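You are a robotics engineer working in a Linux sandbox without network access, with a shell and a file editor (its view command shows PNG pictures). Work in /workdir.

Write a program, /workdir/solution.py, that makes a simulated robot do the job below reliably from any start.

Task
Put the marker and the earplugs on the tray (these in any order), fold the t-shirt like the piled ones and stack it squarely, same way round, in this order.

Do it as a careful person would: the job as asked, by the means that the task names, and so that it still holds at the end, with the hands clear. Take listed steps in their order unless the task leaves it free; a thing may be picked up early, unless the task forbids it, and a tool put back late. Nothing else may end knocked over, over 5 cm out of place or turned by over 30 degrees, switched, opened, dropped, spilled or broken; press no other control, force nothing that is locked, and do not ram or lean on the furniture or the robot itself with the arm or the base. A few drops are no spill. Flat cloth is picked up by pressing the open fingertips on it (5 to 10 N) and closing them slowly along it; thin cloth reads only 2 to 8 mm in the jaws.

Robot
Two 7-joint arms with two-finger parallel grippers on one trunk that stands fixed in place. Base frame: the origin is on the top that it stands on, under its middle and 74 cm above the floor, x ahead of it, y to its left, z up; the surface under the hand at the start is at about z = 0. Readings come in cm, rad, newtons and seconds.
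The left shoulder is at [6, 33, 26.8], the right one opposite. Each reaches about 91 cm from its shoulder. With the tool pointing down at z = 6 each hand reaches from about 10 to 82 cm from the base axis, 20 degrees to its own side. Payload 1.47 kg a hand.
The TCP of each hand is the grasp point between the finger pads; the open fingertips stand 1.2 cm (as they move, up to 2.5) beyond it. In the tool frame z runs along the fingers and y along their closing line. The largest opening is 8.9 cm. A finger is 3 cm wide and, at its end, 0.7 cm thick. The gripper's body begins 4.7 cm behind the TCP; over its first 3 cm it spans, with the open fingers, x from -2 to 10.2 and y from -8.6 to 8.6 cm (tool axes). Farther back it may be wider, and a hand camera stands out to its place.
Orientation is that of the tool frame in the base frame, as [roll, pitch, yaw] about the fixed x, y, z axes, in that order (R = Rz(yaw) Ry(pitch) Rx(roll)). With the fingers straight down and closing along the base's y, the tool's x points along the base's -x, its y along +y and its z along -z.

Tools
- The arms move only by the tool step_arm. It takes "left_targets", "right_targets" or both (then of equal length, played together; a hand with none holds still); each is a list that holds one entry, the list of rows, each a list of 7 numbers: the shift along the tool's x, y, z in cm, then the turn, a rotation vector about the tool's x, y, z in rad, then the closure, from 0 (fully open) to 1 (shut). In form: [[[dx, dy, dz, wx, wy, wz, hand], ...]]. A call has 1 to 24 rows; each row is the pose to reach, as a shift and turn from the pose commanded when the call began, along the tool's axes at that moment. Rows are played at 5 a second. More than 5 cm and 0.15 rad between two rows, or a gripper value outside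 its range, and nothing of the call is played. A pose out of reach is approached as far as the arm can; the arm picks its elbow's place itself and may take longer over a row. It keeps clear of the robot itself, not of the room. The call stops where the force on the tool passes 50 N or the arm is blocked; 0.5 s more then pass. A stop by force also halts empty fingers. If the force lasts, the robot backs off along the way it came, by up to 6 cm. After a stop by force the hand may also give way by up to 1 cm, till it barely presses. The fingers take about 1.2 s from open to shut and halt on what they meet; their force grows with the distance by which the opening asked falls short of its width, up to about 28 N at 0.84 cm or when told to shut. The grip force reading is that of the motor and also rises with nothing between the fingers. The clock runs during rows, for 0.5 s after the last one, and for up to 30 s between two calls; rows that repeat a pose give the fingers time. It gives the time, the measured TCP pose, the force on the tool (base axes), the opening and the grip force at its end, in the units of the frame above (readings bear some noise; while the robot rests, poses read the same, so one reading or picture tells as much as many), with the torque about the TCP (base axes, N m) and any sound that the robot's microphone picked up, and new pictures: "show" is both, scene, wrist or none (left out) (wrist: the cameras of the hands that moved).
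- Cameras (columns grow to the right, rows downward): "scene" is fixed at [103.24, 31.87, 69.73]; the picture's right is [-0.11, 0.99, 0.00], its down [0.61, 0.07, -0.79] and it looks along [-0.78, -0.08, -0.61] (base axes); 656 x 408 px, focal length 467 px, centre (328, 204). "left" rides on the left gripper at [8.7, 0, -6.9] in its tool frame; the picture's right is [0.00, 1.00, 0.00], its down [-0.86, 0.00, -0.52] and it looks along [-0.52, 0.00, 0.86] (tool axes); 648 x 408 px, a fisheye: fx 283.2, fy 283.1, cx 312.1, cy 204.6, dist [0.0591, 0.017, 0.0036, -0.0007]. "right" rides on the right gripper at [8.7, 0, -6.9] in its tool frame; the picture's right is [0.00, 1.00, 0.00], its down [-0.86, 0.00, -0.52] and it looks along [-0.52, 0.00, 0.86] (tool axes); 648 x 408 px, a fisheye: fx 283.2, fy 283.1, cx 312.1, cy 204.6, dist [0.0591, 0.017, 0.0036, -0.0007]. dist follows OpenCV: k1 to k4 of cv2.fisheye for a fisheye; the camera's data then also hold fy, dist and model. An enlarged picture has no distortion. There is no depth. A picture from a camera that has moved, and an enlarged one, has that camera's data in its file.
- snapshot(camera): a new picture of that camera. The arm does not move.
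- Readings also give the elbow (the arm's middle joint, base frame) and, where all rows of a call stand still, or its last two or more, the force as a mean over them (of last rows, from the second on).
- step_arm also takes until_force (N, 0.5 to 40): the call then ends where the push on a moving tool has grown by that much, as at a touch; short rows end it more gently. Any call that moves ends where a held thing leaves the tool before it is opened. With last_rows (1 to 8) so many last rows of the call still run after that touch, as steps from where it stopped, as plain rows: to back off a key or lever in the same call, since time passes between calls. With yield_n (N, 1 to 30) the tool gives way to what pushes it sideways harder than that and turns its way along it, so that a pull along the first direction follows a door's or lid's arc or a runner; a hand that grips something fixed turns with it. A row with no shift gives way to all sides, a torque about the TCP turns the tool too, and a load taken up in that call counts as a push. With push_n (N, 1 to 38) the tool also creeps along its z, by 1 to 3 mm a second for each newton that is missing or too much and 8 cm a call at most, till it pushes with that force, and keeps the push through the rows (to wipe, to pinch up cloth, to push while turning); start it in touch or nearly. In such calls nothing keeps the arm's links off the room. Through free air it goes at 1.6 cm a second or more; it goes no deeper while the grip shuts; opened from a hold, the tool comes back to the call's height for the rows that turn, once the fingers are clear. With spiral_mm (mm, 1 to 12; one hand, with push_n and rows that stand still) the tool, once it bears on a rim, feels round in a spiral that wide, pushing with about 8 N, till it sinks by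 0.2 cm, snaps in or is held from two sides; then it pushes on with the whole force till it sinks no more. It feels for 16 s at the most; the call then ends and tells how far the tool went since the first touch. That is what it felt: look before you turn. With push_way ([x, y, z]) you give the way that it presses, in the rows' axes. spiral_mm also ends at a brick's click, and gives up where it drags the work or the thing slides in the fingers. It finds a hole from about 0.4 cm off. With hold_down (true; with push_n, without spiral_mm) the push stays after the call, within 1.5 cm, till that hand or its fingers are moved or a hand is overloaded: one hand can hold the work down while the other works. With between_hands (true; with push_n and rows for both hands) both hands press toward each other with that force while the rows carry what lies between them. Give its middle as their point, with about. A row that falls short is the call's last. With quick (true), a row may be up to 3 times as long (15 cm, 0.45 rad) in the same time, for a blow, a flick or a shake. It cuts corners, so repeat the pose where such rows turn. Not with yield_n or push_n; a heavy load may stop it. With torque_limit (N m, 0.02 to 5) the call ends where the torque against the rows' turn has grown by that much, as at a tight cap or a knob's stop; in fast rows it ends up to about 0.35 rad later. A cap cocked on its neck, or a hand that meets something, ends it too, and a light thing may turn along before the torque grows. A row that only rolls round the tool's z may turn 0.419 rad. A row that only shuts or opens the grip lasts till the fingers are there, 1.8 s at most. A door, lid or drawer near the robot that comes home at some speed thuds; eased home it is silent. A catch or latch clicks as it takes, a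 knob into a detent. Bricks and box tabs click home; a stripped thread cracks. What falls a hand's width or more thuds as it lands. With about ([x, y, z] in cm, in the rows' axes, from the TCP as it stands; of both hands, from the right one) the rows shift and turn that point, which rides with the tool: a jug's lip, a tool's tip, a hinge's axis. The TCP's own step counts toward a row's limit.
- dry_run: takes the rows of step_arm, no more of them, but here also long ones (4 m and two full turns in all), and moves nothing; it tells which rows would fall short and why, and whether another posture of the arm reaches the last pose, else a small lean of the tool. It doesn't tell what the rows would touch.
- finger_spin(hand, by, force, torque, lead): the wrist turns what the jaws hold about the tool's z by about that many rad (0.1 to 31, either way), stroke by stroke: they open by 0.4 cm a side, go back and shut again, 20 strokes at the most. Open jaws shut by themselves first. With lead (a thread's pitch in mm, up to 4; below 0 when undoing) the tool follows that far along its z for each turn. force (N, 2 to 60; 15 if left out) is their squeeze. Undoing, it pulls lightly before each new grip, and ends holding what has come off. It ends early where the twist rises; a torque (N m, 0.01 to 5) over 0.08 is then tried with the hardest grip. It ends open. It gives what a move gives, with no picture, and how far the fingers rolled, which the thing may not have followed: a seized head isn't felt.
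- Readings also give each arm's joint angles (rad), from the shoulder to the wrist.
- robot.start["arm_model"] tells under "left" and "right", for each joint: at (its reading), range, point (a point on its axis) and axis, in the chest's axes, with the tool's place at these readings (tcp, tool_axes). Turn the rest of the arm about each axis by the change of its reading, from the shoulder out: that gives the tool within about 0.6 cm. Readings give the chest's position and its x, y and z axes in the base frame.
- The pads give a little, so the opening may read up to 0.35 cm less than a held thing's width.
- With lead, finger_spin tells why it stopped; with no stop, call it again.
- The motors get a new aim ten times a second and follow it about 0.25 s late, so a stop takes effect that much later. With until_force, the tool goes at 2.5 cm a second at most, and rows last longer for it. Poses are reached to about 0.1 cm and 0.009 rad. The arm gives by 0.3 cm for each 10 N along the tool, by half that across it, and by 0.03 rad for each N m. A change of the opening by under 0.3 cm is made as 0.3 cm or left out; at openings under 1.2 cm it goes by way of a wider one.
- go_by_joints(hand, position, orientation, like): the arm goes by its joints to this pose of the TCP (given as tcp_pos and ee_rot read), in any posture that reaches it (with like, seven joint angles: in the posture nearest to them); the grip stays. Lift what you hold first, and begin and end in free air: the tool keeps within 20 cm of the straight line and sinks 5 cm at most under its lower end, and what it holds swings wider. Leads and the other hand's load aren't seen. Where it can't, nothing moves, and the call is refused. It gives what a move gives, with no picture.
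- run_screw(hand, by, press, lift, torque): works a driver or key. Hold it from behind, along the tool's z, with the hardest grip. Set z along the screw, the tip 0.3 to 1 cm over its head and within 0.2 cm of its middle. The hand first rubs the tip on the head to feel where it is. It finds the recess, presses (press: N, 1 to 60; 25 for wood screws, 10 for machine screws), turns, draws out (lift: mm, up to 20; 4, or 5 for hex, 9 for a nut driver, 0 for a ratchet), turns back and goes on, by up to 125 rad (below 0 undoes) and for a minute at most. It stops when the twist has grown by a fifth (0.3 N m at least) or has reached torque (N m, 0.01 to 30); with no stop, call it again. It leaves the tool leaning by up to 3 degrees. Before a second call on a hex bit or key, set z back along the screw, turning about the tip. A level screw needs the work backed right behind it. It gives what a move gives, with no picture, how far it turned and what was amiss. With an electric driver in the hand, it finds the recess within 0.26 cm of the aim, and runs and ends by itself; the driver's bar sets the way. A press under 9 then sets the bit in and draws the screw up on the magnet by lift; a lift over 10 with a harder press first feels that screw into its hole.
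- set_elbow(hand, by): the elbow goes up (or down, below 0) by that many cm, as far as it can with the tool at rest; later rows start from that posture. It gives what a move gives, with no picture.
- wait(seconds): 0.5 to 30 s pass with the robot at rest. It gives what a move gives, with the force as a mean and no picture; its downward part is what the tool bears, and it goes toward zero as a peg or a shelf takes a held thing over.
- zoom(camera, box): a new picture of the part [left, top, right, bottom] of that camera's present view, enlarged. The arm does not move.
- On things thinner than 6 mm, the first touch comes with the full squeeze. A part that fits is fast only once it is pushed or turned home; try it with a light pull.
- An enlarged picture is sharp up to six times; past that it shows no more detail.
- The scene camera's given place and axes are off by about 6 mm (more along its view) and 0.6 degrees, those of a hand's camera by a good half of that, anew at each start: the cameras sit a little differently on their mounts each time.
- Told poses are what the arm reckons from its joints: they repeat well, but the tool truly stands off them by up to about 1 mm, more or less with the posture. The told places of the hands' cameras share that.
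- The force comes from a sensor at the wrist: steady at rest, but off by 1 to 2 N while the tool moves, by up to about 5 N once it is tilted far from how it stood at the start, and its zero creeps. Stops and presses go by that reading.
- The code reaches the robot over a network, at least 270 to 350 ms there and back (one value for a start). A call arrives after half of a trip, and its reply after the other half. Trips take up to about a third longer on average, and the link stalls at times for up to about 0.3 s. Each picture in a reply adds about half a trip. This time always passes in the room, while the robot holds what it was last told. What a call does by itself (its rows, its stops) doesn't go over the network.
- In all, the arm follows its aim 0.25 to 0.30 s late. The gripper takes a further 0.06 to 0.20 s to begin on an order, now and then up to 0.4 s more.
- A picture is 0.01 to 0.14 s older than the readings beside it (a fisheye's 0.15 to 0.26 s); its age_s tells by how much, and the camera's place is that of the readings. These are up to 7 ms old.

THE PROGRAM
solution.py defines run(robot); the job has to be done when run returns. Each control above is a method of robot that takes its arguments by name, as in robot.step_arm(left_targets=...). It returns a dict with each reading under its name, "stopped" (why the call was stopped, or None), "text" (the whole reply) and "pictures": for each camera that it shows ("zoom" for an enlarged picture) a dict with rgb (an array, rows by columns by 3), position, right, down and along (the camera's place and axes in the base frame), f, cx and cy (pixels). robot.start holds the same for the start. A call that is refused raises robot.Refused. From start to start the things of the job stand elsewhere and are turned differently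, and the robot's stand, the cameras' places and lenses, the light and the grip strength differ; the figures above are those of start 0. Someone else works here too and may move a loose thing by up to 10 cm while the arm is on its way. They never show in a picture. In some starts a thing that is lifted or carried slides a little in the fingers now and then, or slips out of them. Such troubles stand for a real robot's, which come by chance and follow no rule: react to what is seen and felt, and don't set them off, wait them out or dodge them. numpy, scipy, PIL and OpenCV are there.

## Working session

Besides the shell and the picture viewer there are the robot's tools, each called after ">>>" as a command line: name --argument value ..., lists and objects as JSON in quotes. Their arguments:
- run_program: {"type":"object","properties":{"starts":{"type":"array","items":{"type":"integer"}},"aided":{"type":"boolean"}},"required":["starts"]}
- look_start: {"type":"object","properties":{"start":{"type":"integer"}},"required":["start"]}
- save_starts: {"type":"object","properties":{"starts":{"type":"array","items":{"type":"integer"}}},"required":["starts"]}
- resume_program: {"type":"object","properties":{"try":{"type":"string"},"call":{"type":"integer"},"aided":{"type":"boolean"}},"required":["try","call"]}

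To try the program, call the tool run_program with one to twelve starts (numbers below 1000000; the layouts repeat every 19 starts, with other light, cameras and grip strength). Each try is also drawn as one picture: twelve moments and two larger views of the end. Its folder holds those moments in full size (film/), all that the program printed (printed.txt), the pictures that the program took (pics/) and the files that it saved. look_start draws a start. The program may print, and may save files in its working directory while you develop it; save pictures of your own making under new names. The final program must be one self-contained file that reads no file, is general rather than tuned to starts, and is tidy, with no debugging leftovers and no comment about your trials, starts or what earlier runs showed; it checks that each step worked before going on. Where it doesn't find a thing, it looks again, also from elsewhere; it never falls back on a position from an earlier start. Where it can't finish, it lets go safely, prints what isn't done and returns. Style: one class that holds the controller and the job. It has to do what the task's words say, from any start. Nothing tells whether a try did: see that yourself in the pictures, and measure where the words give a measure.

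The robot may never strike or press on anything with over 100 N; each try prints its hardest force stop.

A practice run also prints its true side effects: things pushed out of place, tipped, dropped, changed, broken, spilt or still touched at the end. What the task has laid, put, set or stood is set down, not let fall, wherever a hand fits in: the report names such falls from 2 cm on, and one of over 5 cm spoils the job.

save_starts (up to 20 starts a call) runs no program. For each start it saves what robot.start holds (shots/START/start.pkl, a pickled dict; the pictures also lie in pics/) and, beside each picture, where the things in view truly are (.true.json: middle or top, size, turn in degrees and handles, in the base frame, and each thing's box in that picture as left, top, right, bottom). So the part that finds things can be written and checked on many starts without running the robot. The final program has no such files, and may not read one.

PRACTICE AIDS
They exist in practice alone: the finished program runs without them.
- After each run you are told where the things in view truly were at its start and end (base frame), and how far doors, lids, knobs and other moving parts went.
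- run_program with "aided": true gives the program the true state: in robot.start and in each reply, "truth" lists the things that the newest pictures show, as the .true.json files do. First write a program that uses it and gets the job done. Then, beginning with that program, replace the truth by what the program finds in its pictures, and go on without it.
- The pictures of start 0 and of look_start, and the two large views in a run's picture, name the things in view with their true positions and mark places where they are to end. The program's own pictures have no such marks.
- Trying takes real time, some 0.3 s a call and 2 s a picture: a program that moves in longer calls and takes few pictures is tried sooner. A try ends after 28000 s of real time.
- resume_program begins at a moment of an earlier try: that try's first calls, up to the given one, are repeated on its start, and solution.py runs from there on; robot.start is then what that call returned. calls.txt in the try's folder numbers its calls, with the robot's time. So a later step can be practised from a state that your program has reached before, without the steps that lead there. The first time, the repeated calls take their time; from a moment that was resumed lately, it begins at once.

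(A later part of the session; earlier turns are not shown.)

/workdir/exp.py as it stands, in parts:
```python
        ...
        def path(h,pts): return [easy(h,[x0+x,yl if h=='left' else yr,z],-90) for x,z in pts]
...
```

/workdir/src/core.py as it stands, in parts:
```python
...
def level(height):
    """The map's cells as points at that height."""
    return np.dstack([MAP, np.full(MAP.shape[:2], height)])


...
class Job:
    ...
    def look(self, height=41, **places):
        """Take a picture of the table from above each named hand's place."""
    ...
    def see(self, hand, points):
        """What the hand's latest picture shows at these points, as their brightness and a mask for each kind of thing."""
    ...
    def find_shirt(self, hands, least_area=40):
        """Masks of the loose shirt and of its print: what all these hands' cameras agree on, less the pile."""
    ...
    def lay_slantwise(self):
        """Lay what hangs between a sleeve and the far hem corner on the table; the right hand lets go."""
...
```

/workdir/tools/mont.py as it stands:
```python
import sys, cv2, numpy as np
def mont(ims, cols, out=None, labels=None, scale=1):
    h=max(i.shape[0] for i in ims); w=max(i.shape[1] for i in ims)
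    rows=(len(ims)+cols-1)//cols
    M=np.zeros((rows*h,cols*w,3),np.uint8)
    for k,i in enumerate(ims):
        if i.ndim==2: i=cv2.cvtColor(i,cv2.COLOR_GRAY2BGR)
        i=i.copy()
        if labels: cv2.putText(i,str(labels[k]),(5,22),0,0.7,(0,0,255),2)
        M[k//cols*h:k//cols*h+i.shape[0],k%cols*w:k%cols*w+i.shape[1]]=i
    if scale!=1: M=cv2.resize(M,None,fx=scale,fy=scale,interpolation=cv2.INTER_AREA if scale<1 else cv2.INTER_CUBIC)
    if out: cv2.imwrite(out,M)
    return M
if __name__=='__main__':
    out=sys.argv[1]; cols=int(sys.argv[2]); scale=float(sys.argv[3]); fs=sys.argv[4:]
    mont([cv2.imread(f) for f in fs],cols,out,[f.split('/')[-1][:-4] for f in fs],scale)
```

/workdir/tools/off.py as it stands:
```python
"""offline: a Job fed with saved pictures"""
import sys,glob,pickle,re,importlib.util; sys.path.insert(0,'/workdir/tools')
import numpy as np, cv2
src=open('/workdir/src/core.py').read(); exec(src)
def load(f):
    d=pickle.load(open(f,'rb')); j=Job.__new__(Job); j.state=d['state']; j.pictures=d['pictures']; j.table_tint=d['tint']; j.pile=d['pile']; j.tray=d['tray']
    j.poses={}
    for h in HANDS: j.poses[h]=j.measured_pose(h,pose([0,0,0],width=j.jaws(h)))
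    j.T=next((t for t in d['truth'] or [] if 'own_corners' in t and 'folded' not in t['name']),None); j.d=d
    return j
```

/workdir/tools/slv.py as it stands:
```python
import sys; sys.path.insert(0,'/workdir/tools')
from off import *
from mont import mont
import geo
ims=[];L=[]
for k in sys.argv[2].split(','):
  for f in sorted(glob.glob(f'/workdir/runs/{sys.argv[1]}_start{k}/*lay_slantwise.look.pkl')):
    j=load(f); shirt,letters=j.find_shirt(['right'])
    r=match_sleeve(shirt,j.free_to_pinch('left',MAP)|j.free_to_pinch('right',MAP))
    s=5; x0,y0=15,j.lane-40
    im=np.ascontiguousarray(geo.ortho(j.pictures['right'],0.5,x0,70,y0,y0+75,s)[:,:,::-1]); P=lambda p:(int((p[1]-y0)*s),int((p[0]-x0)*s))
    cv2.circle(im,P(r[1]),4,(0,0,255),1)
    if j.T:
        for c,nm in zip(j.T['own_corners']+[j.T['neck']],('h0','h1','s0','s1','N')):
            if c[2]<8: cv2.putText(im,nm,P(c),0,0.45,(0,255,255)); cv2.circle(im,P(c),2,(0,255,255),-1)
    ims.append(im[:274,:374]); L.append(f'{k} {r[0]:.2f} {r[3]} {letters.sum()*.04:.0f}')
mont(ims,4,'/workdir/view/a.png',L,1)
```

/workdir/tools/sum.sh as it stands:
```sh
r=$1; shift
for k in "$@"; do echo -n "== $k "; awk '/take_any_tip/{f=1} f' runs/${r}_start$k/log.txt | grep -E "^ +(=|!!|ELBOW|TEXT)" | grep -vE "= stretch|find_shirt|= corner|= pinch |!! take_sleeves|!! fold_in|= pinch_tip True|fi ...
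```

View /workdir/view/a.png

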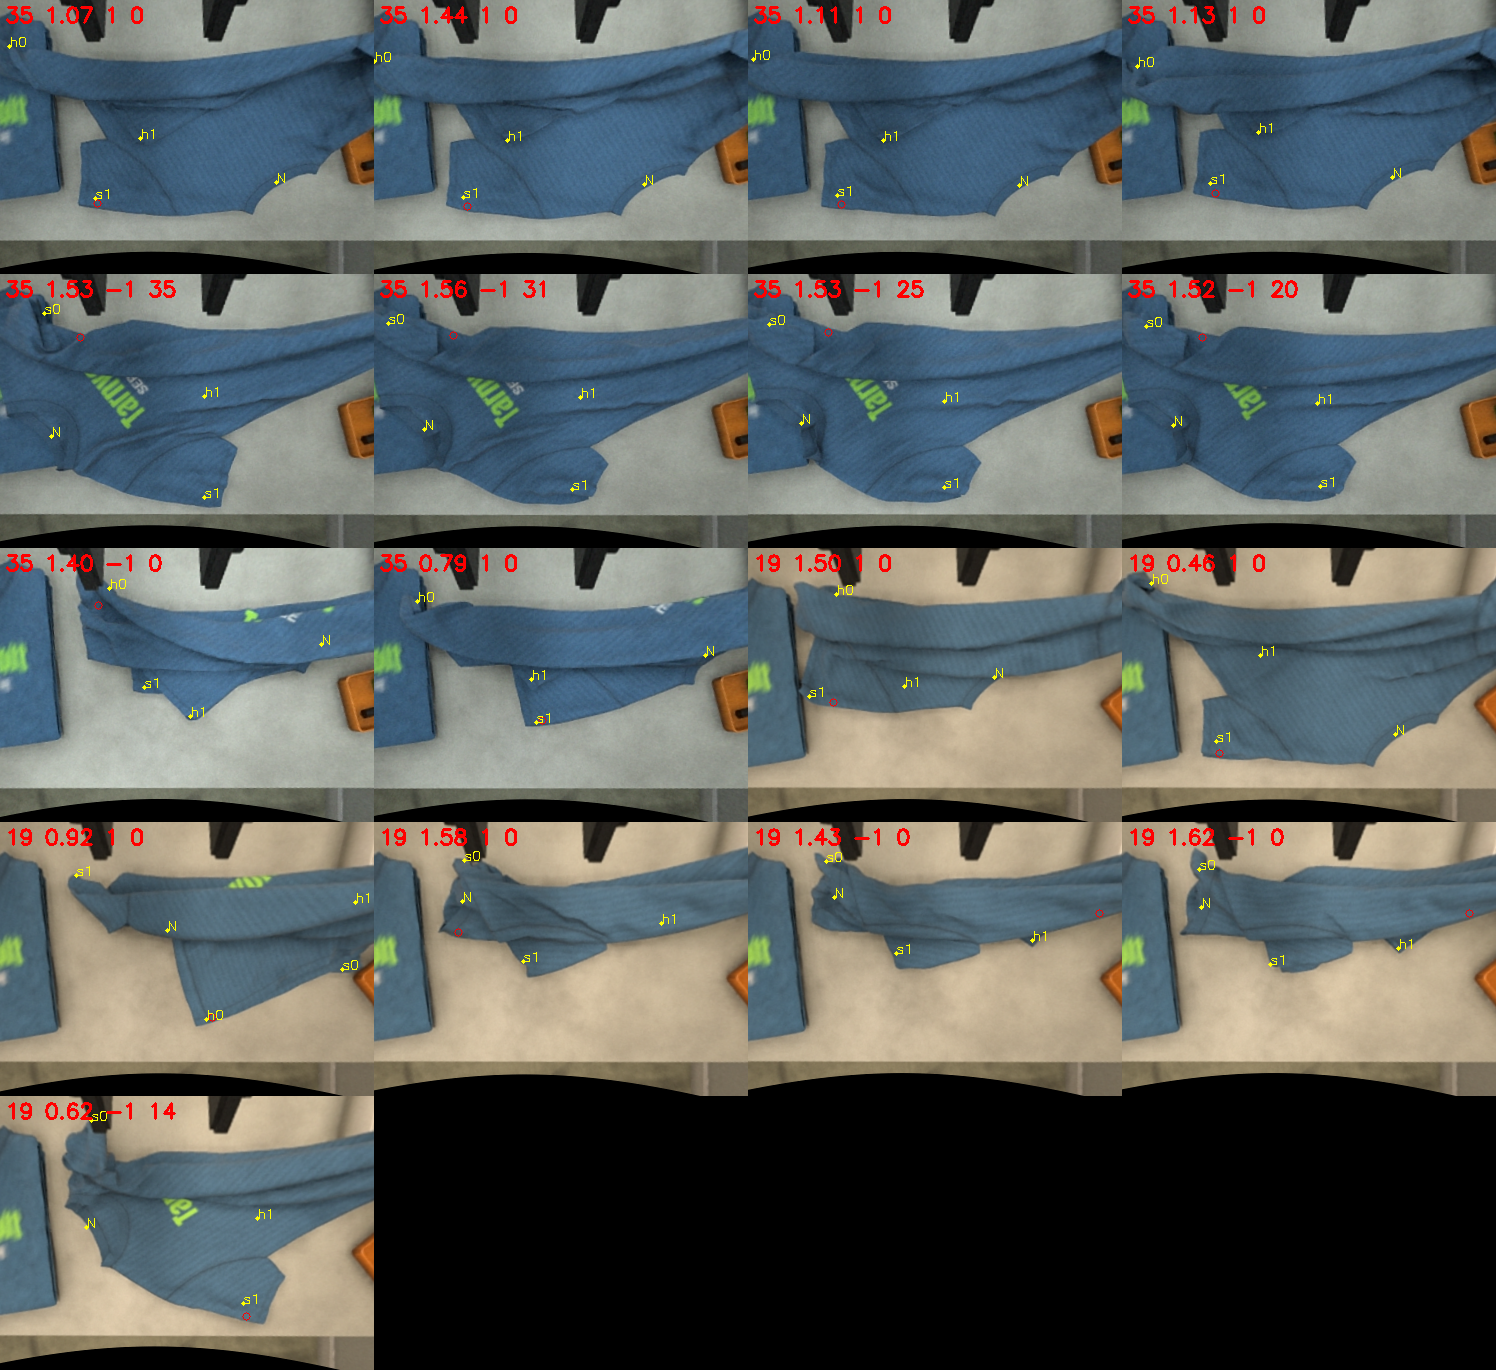

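```bash
cd /workdir && python3 - <<'E'
import sys; sys.path.insert(0,'/workdir/tools')
from off import *
from mont import mont
ims=[]
for f in sorted(glob.glob('/workdir/runs/016_start35/*lay_slantwise.look.pkl'))[:2]+sorted(glob.glob('/workdir/runs/014_start0/*lay_slantwise.look.pkl')):
    j=load(f); s,l=j.find_shirt(['right']); m=j.see('right',level(.5)); im=np.zeros(s.shape+(3,),np.uint8); im[~m['seen']]=60; im[m['cloth']]=(255,0,0); im[...,1][s]=200; ims.append(im[:,120:570])
cv2.imwrite('/workdir/view/b.png',np.hstack(ims))
E
for k in 22 25 37; do bash tools/sum.sh 016 $k | sed -E 's/find_pile \([^;]*; //g' | cut -c1-1300; done; python3 tools/slv.py 016 22,25,37; python3 - <<'E'
import cv2,numpy as np
a=cv2.imread('/workdir/view/a.png'); b=cv2.imread('/workdir/view/b.png'); b=np.pad(b,((0,0),(0,a.shape[1]-b.shape[1]),(0,0))); cv2.imwrite('/workdir/view/a.png',cv2.resize(np.vstack([b,a]),None,fx=.85,fy=.85,interpolation=cv2.INTER_AREA))
E
```

```text
== 22  ELBOW right [-0.8, -44.4, 53.49]; spread 77.09; match_sleeve (0.69, [54.02, -12.0], 124.43, 1); spread 70.58; find_hem [0.08, 15.67]; find_fold_line {left:[46.24, 26.91], right:[42.88, -15.98]}; find_half_fold ([39.41, 2.4], 0.03, 36.02); stack good; spread 69.63; match_sleeve (1.26, [34.26, -13.75], 126.59, 1); spread 66.82; match_sleeve (1.17, [33.11, -13.29], 113.64, 1); spread 65.89; match_sleeve (1.29, [34.31, -13.53], 119.96, 1); spread 65.27; match_sleeve (1.38, [30.77, -6.19], 73.02, -1); spread 67.28; match_sleeve (1.12, [49.07, 8.02], 148.79, 1); spread 68.20; match_sleeve (1.27, [54.49, 10.54], 153.44, 1); spread 68.21; match_sleeve (1.32, [49.13, 8.98], 157.99, 1); spread 70.90; match_sleeve (1.14, [47.05, 8.21], 153.17, 1); !! fold_and_stack no attempt at the t-shirt worked;
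== 25  = spread 72.36; match_sleeve (0.55, [54.42, 2.36], 126.43, 1); spread 67.98; find_hem [0.04, 14.24]; find_fold_line {left:[44.5, 40.94], right:[42.91, -1.55]}; find_half_fold ([39.83, 3.71], -1.69, 34.80); stack good; !! carry the shirt was lost or held back on the way; !! take_lowest_tip the shirt was lost or held back on the way; !! take_lowest_tip the t-shirt was not found; !! fold_and_stack no attempt at the t-shirt worked;
== 37  ELBOW right [-1.39, -44.89, 53.1]; spread 71.88; match_sleeve (0.57, [51.14, -14.45], 122.76, 1); spread 68.68; find_hem [0.03, 13.13]; find_fold_line {left:[43.1, 26.11], right:[41.78, -17.59]}; find_half_fold ([39.81, 1.54], 1.52, 35.68); stack good; TEXT left hand out of reach, approached as far as the arm can: row 6 (row 6: the arm is stretche; ELBOW left [-12.5, 14.4, 40.81]; ELBOW left [-12.61, 14.4, 40.69]; ELBOW left [-14.21, 21.51, 45.4]; ELBOW left [-13.8, 22.01, 46.1]; ELBOW left [-13.8, 22.01, 46.1]; pinch_tip False; ELBOW left [-12.42, 13.91, 40.42]; ELBOW left [-12.39, 14.01, 40.49]; ELBOW left [-14.19, 21.8, 45.51]; ELBOW left [-13.8, 22.28, 46.31]; ELBOW left [-13.89, 22.29, 46.2]; pinch_tip False; ELBOW left [-12.42, 14.1, 40.49]; ELBOW left [-12.3, 13.98, 40.59]; pinch_tip False; ELBOW right [-1.81, -45.11, 52.88]; spread 66.81; match_sleeve (1.36, [43.26, -12.02], 143.13, 1); spread 67.54; match_sleeve (1.45, [42.66, -12.88], 140.97, 1); spread 67.67; match_sleeve (1.62, [41.26, -11.87], 140.31, 1); spread 66.72; match_sleeve (1.39, [41.47, -13.07], 143.03, 1); spread 64.77; match_sleeve (1.66, [30.73, 35.05], -113.30, -1); spread 65.40; match_sleeve (1.46, [30.29, 34.98], -114.32, -1); spread 65.33; match_sleeve (1.36, [38.86, -16.34], 144.15, 1); sprea
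```

View /workdir/view/a.png

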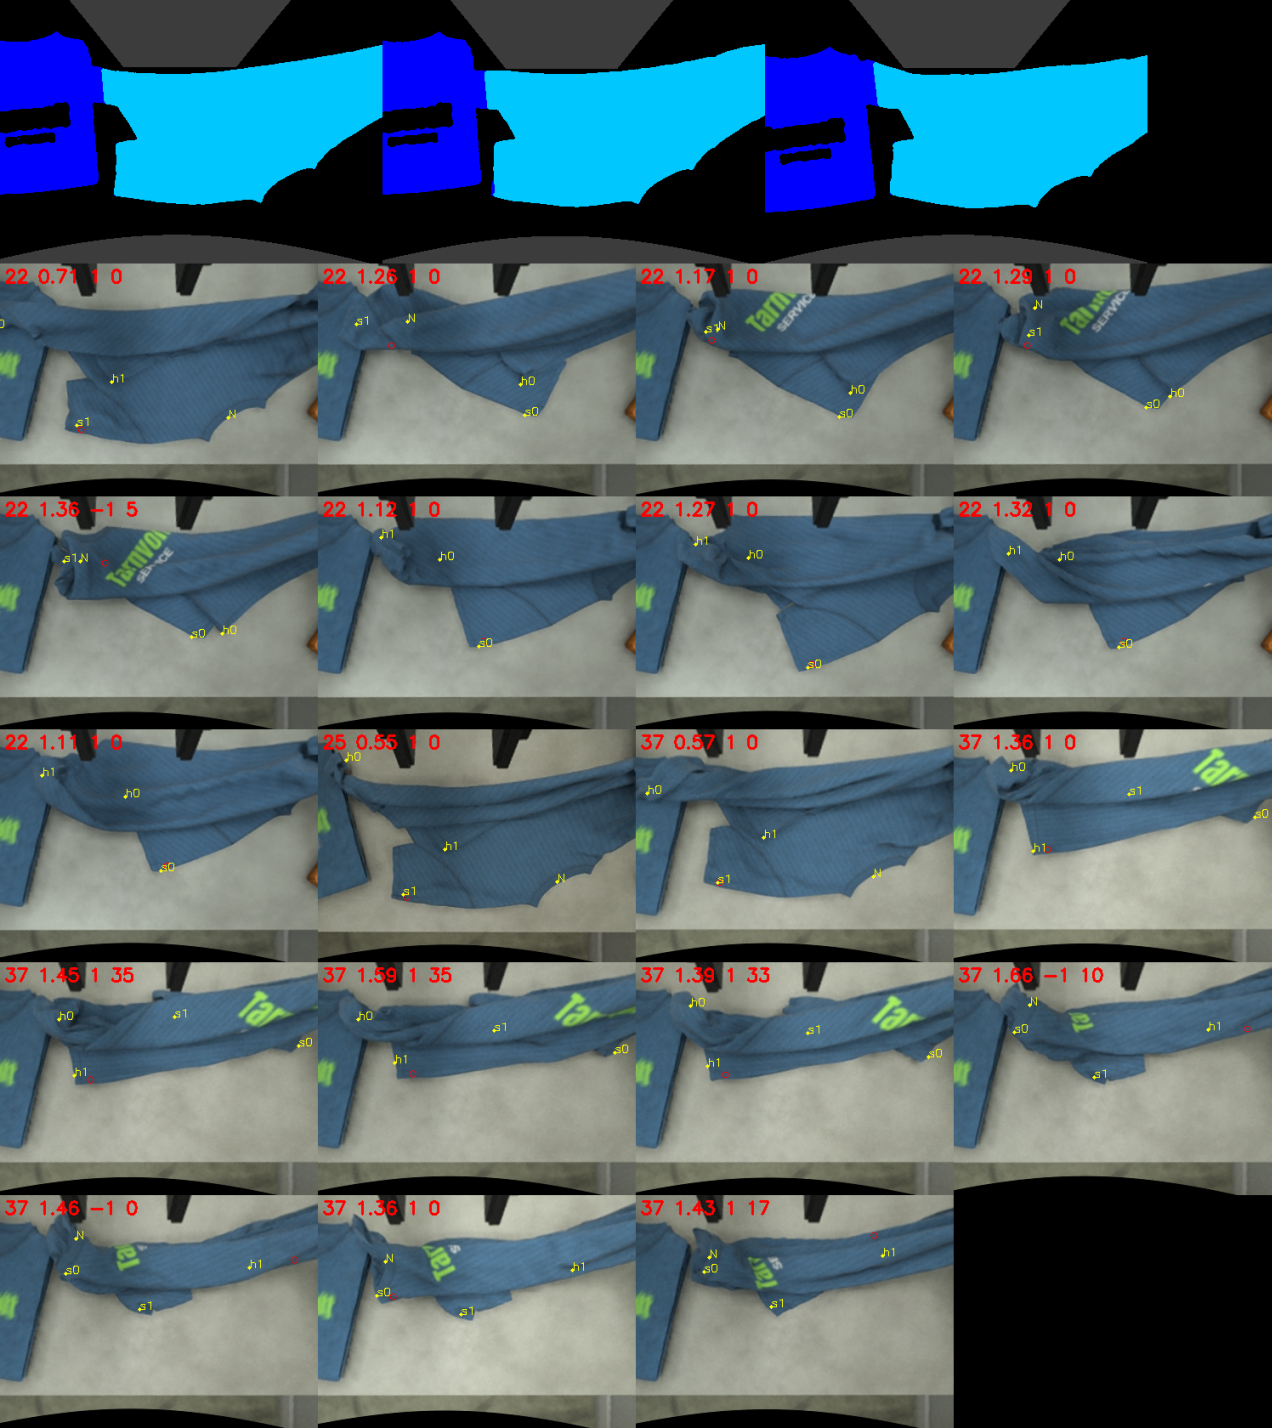

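```bash
cd /workdir && for k in 25 37; do echo == $k; awk '/= stack good/{f=1} f' runs/016_start$k/log.txt | grep -vE "HS|ELBOW|find_shirt|EL \[|go_upright  " | cut -c1-175 | sed -E 's/ t=[0-9.\/]+//' | head -$((k==25?62:48)); done
```

```text
== 25
    = stack good
#91 take_any_tip.look  |L 41.3 37.5 40.6 w4.01 F 0.1 0.2 0.4 |R 38.0 5.3 41.0 w3.95 F -0.4 0.3 0.1 
#92 take_any_tip.take_off_pile  |L 41.3 37.5 40.6 w4.01 F -0.1 0.1 0.0 |R 48.0 -48.0 32.1 w3.95 F -0.3 0.3 -0.4 
#93 pinch.go_upright go_by_joints |L 35.9 -15.8 19.0 w4.01 F -0.1 0.5 -0.3 |R 48.0 -48.0 32.1 w3.95 F -0.2 0.1 -0.6 
#95 pinch_tip.pinch  |L 35.7 -16.0 7.8 w4.01 F 0.4 0.4 1.2 |R 48.0 -48.1 32.1 w3.95 F -0.4 0.2 0.0 
#96 pinch_tip.pinch  |L 35.8 -16.3 7.3 w0.68 F -0.1 0.4 8.6 |R 48.0 -48.0 32.1 w3.95 F -0.2 0.2 -0.2 
    = pinch True
    = pinch_tip True
#97 take_off_pile.put_down  |L 31.7 37.7 10.0 w0.61 F 0.3 0.4 1.2 |R 48.0 -48.0 32.1 w3.95 F -0.6 0.1 0.0 
#98 put_down.let_go  |L 31.8 37.7 10.1 w4.01 F -0.1 0.7 0.2 |R 48.0 -48.0 32.1 w3.95 F -0.5 0.3 0.0 
#99 put_down.let_go  |L 39.4 38.9 22.0 w4.01 F 0.3 0.1 -0.1 |R 48.0 -48.0 32.1 w3.95 F -0.4 0.3 -0.3 
#100 take_any_tip.look  |L 41.0 37.5 40.9 w4.01 F 0.3 0.4 0.1 |R 38.1 5.4 41.0 w3.95 F -0.5 0.4 -0.2 
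#101 take_any_tip.look  |L 47.8 49.2 40.9 w4.01 F 0.3 0.3 0.3 |R 32.1 18.7 40.9 w3.95 F -0.4 0.4 -0.2 
#102 look.go_upright go_by_joints |L 47.7 49.2 41.0 w4.01 F 0.7 0.2 -0.2 |R 32.1 18.7 40.9 w3.95 F -0.2 0.5 -0.3 
#104 take_sleeves.take_any_tip  |L 47.7 49.1 41.0 w4.01 F 0.4 0.6 0.2 |R 48.0 -30.3 31.9 w3.95 F 0.1 -0.3 -0.2 
    = corner ([39.93, 44.22], -91.99)
#105 pinch.go_upright go_by_joints |L 39.9 44.2 18.9 w4.01 F -0.1 0.3 -0.3 |R 48.0 -30.2 32.1 w3.95 F 0.0 0.2 0.1 
#107 pinch_tip.pinch  |L 40.0 44.2 3.9 w4.05 F 0.4 0.5 1.2 |R 48.0 -30.2 32.1 w3.95 F 0.2 0.3 0.1 
#108 pinch_tip.pinch  |L 40.1 44.3 3.3 w0.29 F -1.7 -0.3 7.9 |R 48.0 -30.2 32.1 w3.95 F 0.1 0.0 0.1 
    = pinch True
    = pinch_tip True
#109 take_lowest_tip.carry  |L 42.8 0.9 71.8 w0.25 F 0.4 0.5 -1.5 |R 48.0 -30.2 32.1 w3.95 F 0.3 0.2 0.0 
#110 take_lowest_tip.carry  |L 43.2 -4.9 87.8 w0.25 F 0.0 -0.3 -1.4 |R 48.0 -30.1 32.1 w3.95 F 0.1 0.4 0.0 
#111 take_lowest_tip.carry  |L 33.0 42.0 61.7 w0.25 F 0.2 0.7 -1.3 |R 48.0 -30.1 32.1 w3.95 F 0.2 0.2 -0.1 
#112 take_lowest_tip.look  |L 33.0 42.0 61.7 w0.25 F 0.3 0.4 -1.5 |R 38.6 -23.5 48.0 w3.95 F -0.3 0.7 0.1 
    = find_pile ([37.96, -23.55], 15.41)
#113 take_lowest_tip.look  |L 33.0 42.1 61.7 w0.25 F 0.0 0.8 -1.2 |R 39.0 7.9 35.9 w3.95 F -0.3 0.2 -0.4 
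    = corner ([29.98, 45.62], 122.78)
#114 take_lowest_tip.carry  |L 42.5 -1.8 83.5 w0.25 F 0.2 -0.3 -1.5 |R 48.0 -30.1 32.0 w3.95 F -0.4 0.0 -0.1 
#115 take_lowest_tip.carry  |L 43.2 -5.0 87.8 w0.25 F -0.3 0.1 -0.7 |R 48.0 -30.1 32.0 w3.95 F 0.1 0.1 -0.2 
#116 take_lowest_tip.carry  |L 33.1 42.0 61.7 w0.25 F 0.1 0.2 -1.5 |R 48.0 -30.1 32.0 w3.95 F 0.2 0.4 -0.2 
#117 take_lowest_tip.look  |L 33.1 42.0 61.7 w0.25 F 0.0 0.3 -1.4 |R 38.6 -23.4 48.0 w3.95 F -0.3 0.3 0.0 
    = find_pile ([37.95, -23.56], 15.41)
#118 take_lowest_tip.look  |L 33.1 41.9 61.7 w0.25 F 0.0 0.2 -1.3 |R 39.0 7.8 36.0 w3.95 F -0.5 0.4 -0.3 
    = corner ([28.29, 46.08], 103.92)
#119 take_lowest_tip.carry  |L 42.5 -1.8 83.5 w0.25 F 0.3 0.0 -1.5 |R 48.0 -30.1 32.1 w3.95 F -0.3 0.2 0.1 
#120 take_lowest_tip.carry  |L 43.2 -4.9 87.8 w0.25 F -0.4 -0.2 -1.5 |R 48.0 -30.2 32.1 w3.95 F -0.3 0.2 0.1 
#121 take_lowest_tip.carry  |L 33.1 42.0 55.8 w0.21 F 0.4 -0.4 -1.1 |R 48.0 -30.2 32.1 w3.95 F -0.1 0.4 -0.1 
#122 take_lowest_tip.look  |L 33.1 42.0 55.8 w0.21 F 0.2 0.0 -1.1 |R 38.6 -23.5 48.0 w3.95 F 0.1 0.2 0.1 
    = find_pile ([37.96, -23.58], 15.38)
#123 take_lowest_tip.look  |L 33.1 42.0 55.8 w0.21 F 0.4 0.2 -1.2 |R 39.1 7.9 36.0 w3.95 F 0.3 0.6 -0.3 
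    = corner ([27.12, 40.1], 119.61)
#124 take_lowest_tip.carry  |L 42.5 -1.8 82.5 w0.21 F -0.5 -0.2 -1.5 |R 48.0 -30.2 32.0 w3.95 F -0.6 0.4 -0.1 
#125 take_lowest_tip.carry  |L 43.2 -4.9 87.8 w0.21 F -0.2 -0.1 -1.5 |R 48.0 -30.1 32.0 w3.95 F -0.1 0.2 -0.2 
#126 take_lowest_tip.carry  |L 33.0 41.9 45.7 w0.21 F 0.3 0.5 -1.6 |R 48.0 -30.1 32.0 w3.95 F -0.2 -0.1 -0.3 
#127 take_lowest_tip.look  |L 33.0 41.9 45.8 w0.21 F 0.0 0.6 -1.5 |R 38.6 -23.5 48.0 w3.95 F 0.1 0.6 -0.1 
    = find_pile ([37.97, -23.58], 15.50)
#128 take_lowest_tip.look  |L 33.0 41.9 45.8 w0.21 F 0.0 0.4 -1.2 |R 39.0 7.9 36.0 w3.95 F -0.1 0.1 0.4 
    = corner ([26.52, 34.58], 105.79)
#129 take_lowest_tip.carry  |L 42.2 -0.3 77.2 w0.21 F 0.5 0.1 -1.5 |R 48.0 -30.1 32.1 w3.95 F -0.5 0.7 0.1 
#130 take_lowest_tip.carry  |L 43.1 -5.0 87.7 w0.0 F 0.0 -0.5 0.3 |R 48.0 -30.2 32.1 w3.95 F -0.7 0.7 0.0 stopped in row 3 (left hand): the held thing left the to
    !! carry the shirt was lost or held back on the way
    !! take_lowest_tip the shirt was lost or held back on the way
    !! take_sleeves the shirt was lost or held back on the way
#131 put_down.let_go  |L 43.1 -5.0 87.8 w4.01 F -0.3 -0.4 -0.4 |R 48.0 -30.2 32.1 w3.95 F -0.8 0.9 0.0 
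#132 put_down.let_go  |L 39.6 -1.5 93.7 w4.01 F -0.2 -0.3 0.2 |R 48.0 -30.1 32.1 w3.95 F -0.4 0.6 0.0 
#133 take_any_tip.look  |L 41.0 37.5 41.0 w4.01 F 0.1 0.4 -0.4 |R 38.0 5.5 41.0 w3.95 F -0.3 0.3 0.1 
#134 take_any_tip.look  |L 49.0 15.0 40.9 w4.01 F -0.2 0.5 0.0 |R 35.0 -12.0 41.0 w3.95 F -0.4 0.3 0.0 
#135 take_sleeves.take_any_tip  |L 49.0 15.0 40.9 w4.01 F -0.2 0.5 0.0 |R 48.0 -30.1 32.0 w3.95 F 0.1 0.0 0.0 
    = corner ([50.88, -0.86], 135.54)
#136 pinch.go_upright go_by_joints |L 50.9 -0.8 19.1 w4.01 F -0.4 0.2 -0.1 |R 48.0 -30.1 32.0 w3.95 F -0.3 0.3 -0.3 
#138 pinch_tip.pinch  |L 51.0 -1.0 4.3 w4.05 F -0.3 1.2 8.4 |R 48.0 -30.1 32.0 w3.95 F 0.1 0.0 -0.2 
== 37
    = stack good
#89 take_any_tip.look  |L 40.9 21.8 40.9 w3.97 F -0.2 -0.1 -0.1 |R 37.9 -10.3 41.0 w3.97 F 0.2 -0.2 0.7 
#90 take_any_tip.take_off_pile  |L 40.9 21.9 40.9 w3.97 F -0.5 -0.1 -0.5 |R 48.0 -48.0 31.8 w3.97 F 0.1 0.0 0.3 
    TEXT left hand out of reach, approached as far as the arm can: row 6 (row 6: the arm is stretched; short by 1.5 cm and 0.0 rad)
#92 pinch_tip.pinch  |L 40.4 -29.8 8.3 w3.97 F -0.3 -0.2 1.3 |R 48.0 -48.0 31.8 w3.97 F -0.1 0.3 0.5 
#93 pinch_tip.pinch  |L 40.3 -29.9 7.3 w0.47 F -1.0 -1.2 7.9 |R 48.0 -48.0 31.8 w3.97 F -0.2 -0.2 0.4 
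    = pinch True
    = pinch_tip True
#94 take_off_pile.put_down  |L 31.9 22.1 9.8 w0.43 F -0.6 0.2 0.1 |R 48.0 -48.0 31.8 w3.97 F -0.1 0.1 0.4 
#95 put_down.let_go  |L 32.0 22.1 9.8 w4.03 F -0.6 -0.1 -0.2 |R 48.0 -48.0 31.8 w3.97 F 0.0 0.2 0.8 
#96 put_down.let_go  |L 37.3 19.8 21.9 w4.03 F -0.7 -0.5 -0.4 |R 48.0 -48.0 31.8 w3.97 F -0.1 0.2 0.7 
#97 take_any_tip.look  |L 41.0 21.8 40.8 w4.03 F -0.4 0.0 -0.3 |R 38.0 -10.3 41.0 w3.97 F 0.2 0.3 0.8 
#98 take_any_tip.look  |L 55.5 38.9 40.9 w4.03 F -0.3 0.2 0.0 |R 41.5 11.8 41.1 w3.97 F 0.0 -0.2 0.6 
#99 take_sleeves.take_any_tip  |L 55.5 38.9 40.9 w4.03 F -0.2 0.1 -0.3 |R 48.0 -30.1 31.9 w3.97 F 0.2 -0.2 0.6 
    = corner ([27.93, 27.33], 2.63)
#100 pinch.go_upright go_by_joints |L 27.9 27.4 18.9 w4.03 F -1.0 0.1 -0.6 |R 48.0 -30.1 31.9 w3.97 F 0.1 0.1 0.7 
#102 pinch_tip.pinch  |L 27.9 27.4 19.1 w4.03 F -0.3 -0.4 -0.5 |R 48.0 -30.1 31.9 w3.97 F 0.0 -0.1 0.7 stopped in row 1 (left hand): the arm was blocked; the comm
#103 pinch_tip.pinch  |L 28.0 27.5 16.0 w0.0 F -0.8 0.0 -0.8 |R 48.0 -30.1 31.9 w3.97 F -0.1 -0.2 0.6 
    = pinch False
#104 pinch_tip.let_go  |L 27.9 27.5 16.1 w4.0 F -0.9 0.0 -0.3 |R 48.0 -30.1 31.9 w3.97 F 0.2 0.1 0.6 
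#105 pinch_tip.let_go  |L 38.8 24.8 28.1 w4.0 F -0.6 -0.5 -0.2 |R 48.0 -30.1 31.9 w3.97 F 0.1 0.0 0.6 
    = pinch_tip False
#106 take_any_tip.look  |L 40.9 21.9 41.0 w4.0 F -1.0 0.0 0.2 |R 37.9 -10.3 41.0 w3.97 F 0.5 0.0 0.7 
#107 look.go_upright go_by_joints |L 41.0 21.9 41.0 w4.0 F -1.2 -0.4 -0.5 |R 37.9 -10.3 41.0 w3.97 F 0.6 -0.2 0.6 
#109 take_any_tip.look  |L 55.4 39.0 41.0 w4.0 F -0.6 0.0 -0.5 |R 41.4 11.8 41.0 w3.97 F 0.4 -0.5 0.7 
#110 take_sleeves.take_any_tip  |L 55.4 39.0 41.0 w4.0 F -1.0 -0.2 -0.4 |R 48.0 -30.0 31.9 w3.97 F 0.3 -0.3 0.6 
    = corner ([27.84, 27.6], 3.25)
#111 pinch.go_upright go_by_joints |L 27.9 27.6 19.0 w4.0 F -0.7 -0.2 0.0 |R 48.0 -30.0 31.9 w3.97 F 0.2 -0.1 0.4 
#113 pinch_tip.pinch  |L 27.9 27.8 19.1 w4.0 F -0.5 -0.5 -0.2 |R 48.0 -30.0 31.9 w3.97 F 0.4 0.0 0.6 stopped in row 1 (left hand): the arm was blocked (upper arm 
#114 pinch_tip.pinch  |L 27.9 27.8 15.8 w0.0 F -0.7 -0.1 -0.4 |R 48.0 -30.0 31.9 w3.97 F 0.2 0.1 0.5 
    = pinch False
#115 pinch_tip.let_go  |L 27.9 27.8 15.9 w4.0 F -0.7 0.2 -0.1 |R 48.0 -30.0 31.9 w3.97 F 0.2 0.1 0.7 
#116 pinch_tip.let_go  |L 38.9 25.2 27.9 w4.0 F -0.8 -0.2 -0.3 |R 48.0 -30.0 31.9 w3.97 F 0.1 -0.1 0.4 
    = pinch_tip False
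#117 take_any_tip.look  |L 40.9 21.9 41.0 w4.0 F -0.9 -0.1 -0.1 |R 38.0 -10.3 41.0 w3.97 F 0.3 -0.2 0.2 
#118 look.go_upright go_by_joints |L 41.0 21.9 41.0 w4.0 F -0.6 -0.2 0.2 |R 38.0 -10.3 41.0 w3.97 F 0.3 -0.1 0.3 
#120 take_any_tip.look  |L 55.6 38.9 41.0 w4.0 F -0.6 -0.3 0.1 |R 41.4 11.8 41.1 w3.97 F 0.4 0.0 0.4 
#121 take_sleeves.take_any_tip  |L 55.6 38.9 41.0 w4.0 F -1.1 0.2 -0.2 |R 47.9 -30.4 31.9 w3.97 F 0.0 0.3 0.4 
    = corner ([27.84, 27.6], 3.03)
#122 pinch.go_upright go_by_joints |L 27.9 27.6 18.9 w4.0 F -1.4 0.0 -0.1 |R 47.9 -30.2 31.9 w3.97 F 0.4 -0.1 0.5 
#124 pinch_tip.pinch  |L 27.7 27.6 3.9 w4.0 F -0.9 0.1 0.6 |R 47.9 -30.2 31.9 w3.97 F -0.1 -0.2 0.6 
#125 pinch_tip.pinch  |L 27.9 27.6 2.7 w0.0 F -2.1 -0.3 8.4 |R 47.9 -30.2 31.9 w3.97 F 0.1 -0.1 0.5 
    = pinch False
#126 pinch_tip.let_go  |L 27.8 27.7 2.7 w4.03 F -0.5 0.4 2.8 |R 47.9 -30.2 31.9 w3.97 F 0.0 -0.1 0.6 
#127 pinch_tip.let_go  |L 39.0 24.9 14.5 w4.0 F -1.1 -0.1 -0.5 |R 47.9 -30.2 31.9 w3.97 F 0.4 -0.4 0.5 
    = pinch_tip False
#128 take_any_tip.look  |L 41.0 21.8 40.7 w4.0 F -0.8 -0.3 0.0 |R 37.9 -10.4 40.9 w3.97 F 0.2 0.0 0.3 
#129 take_any_tip.look  |L 53.6 39.0 40.7 w4.0 F -1.1 -0.8 -0.1 |R 39.5 11.8 41.0 w3.97 F 0.0 -0.1 0.7 
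```

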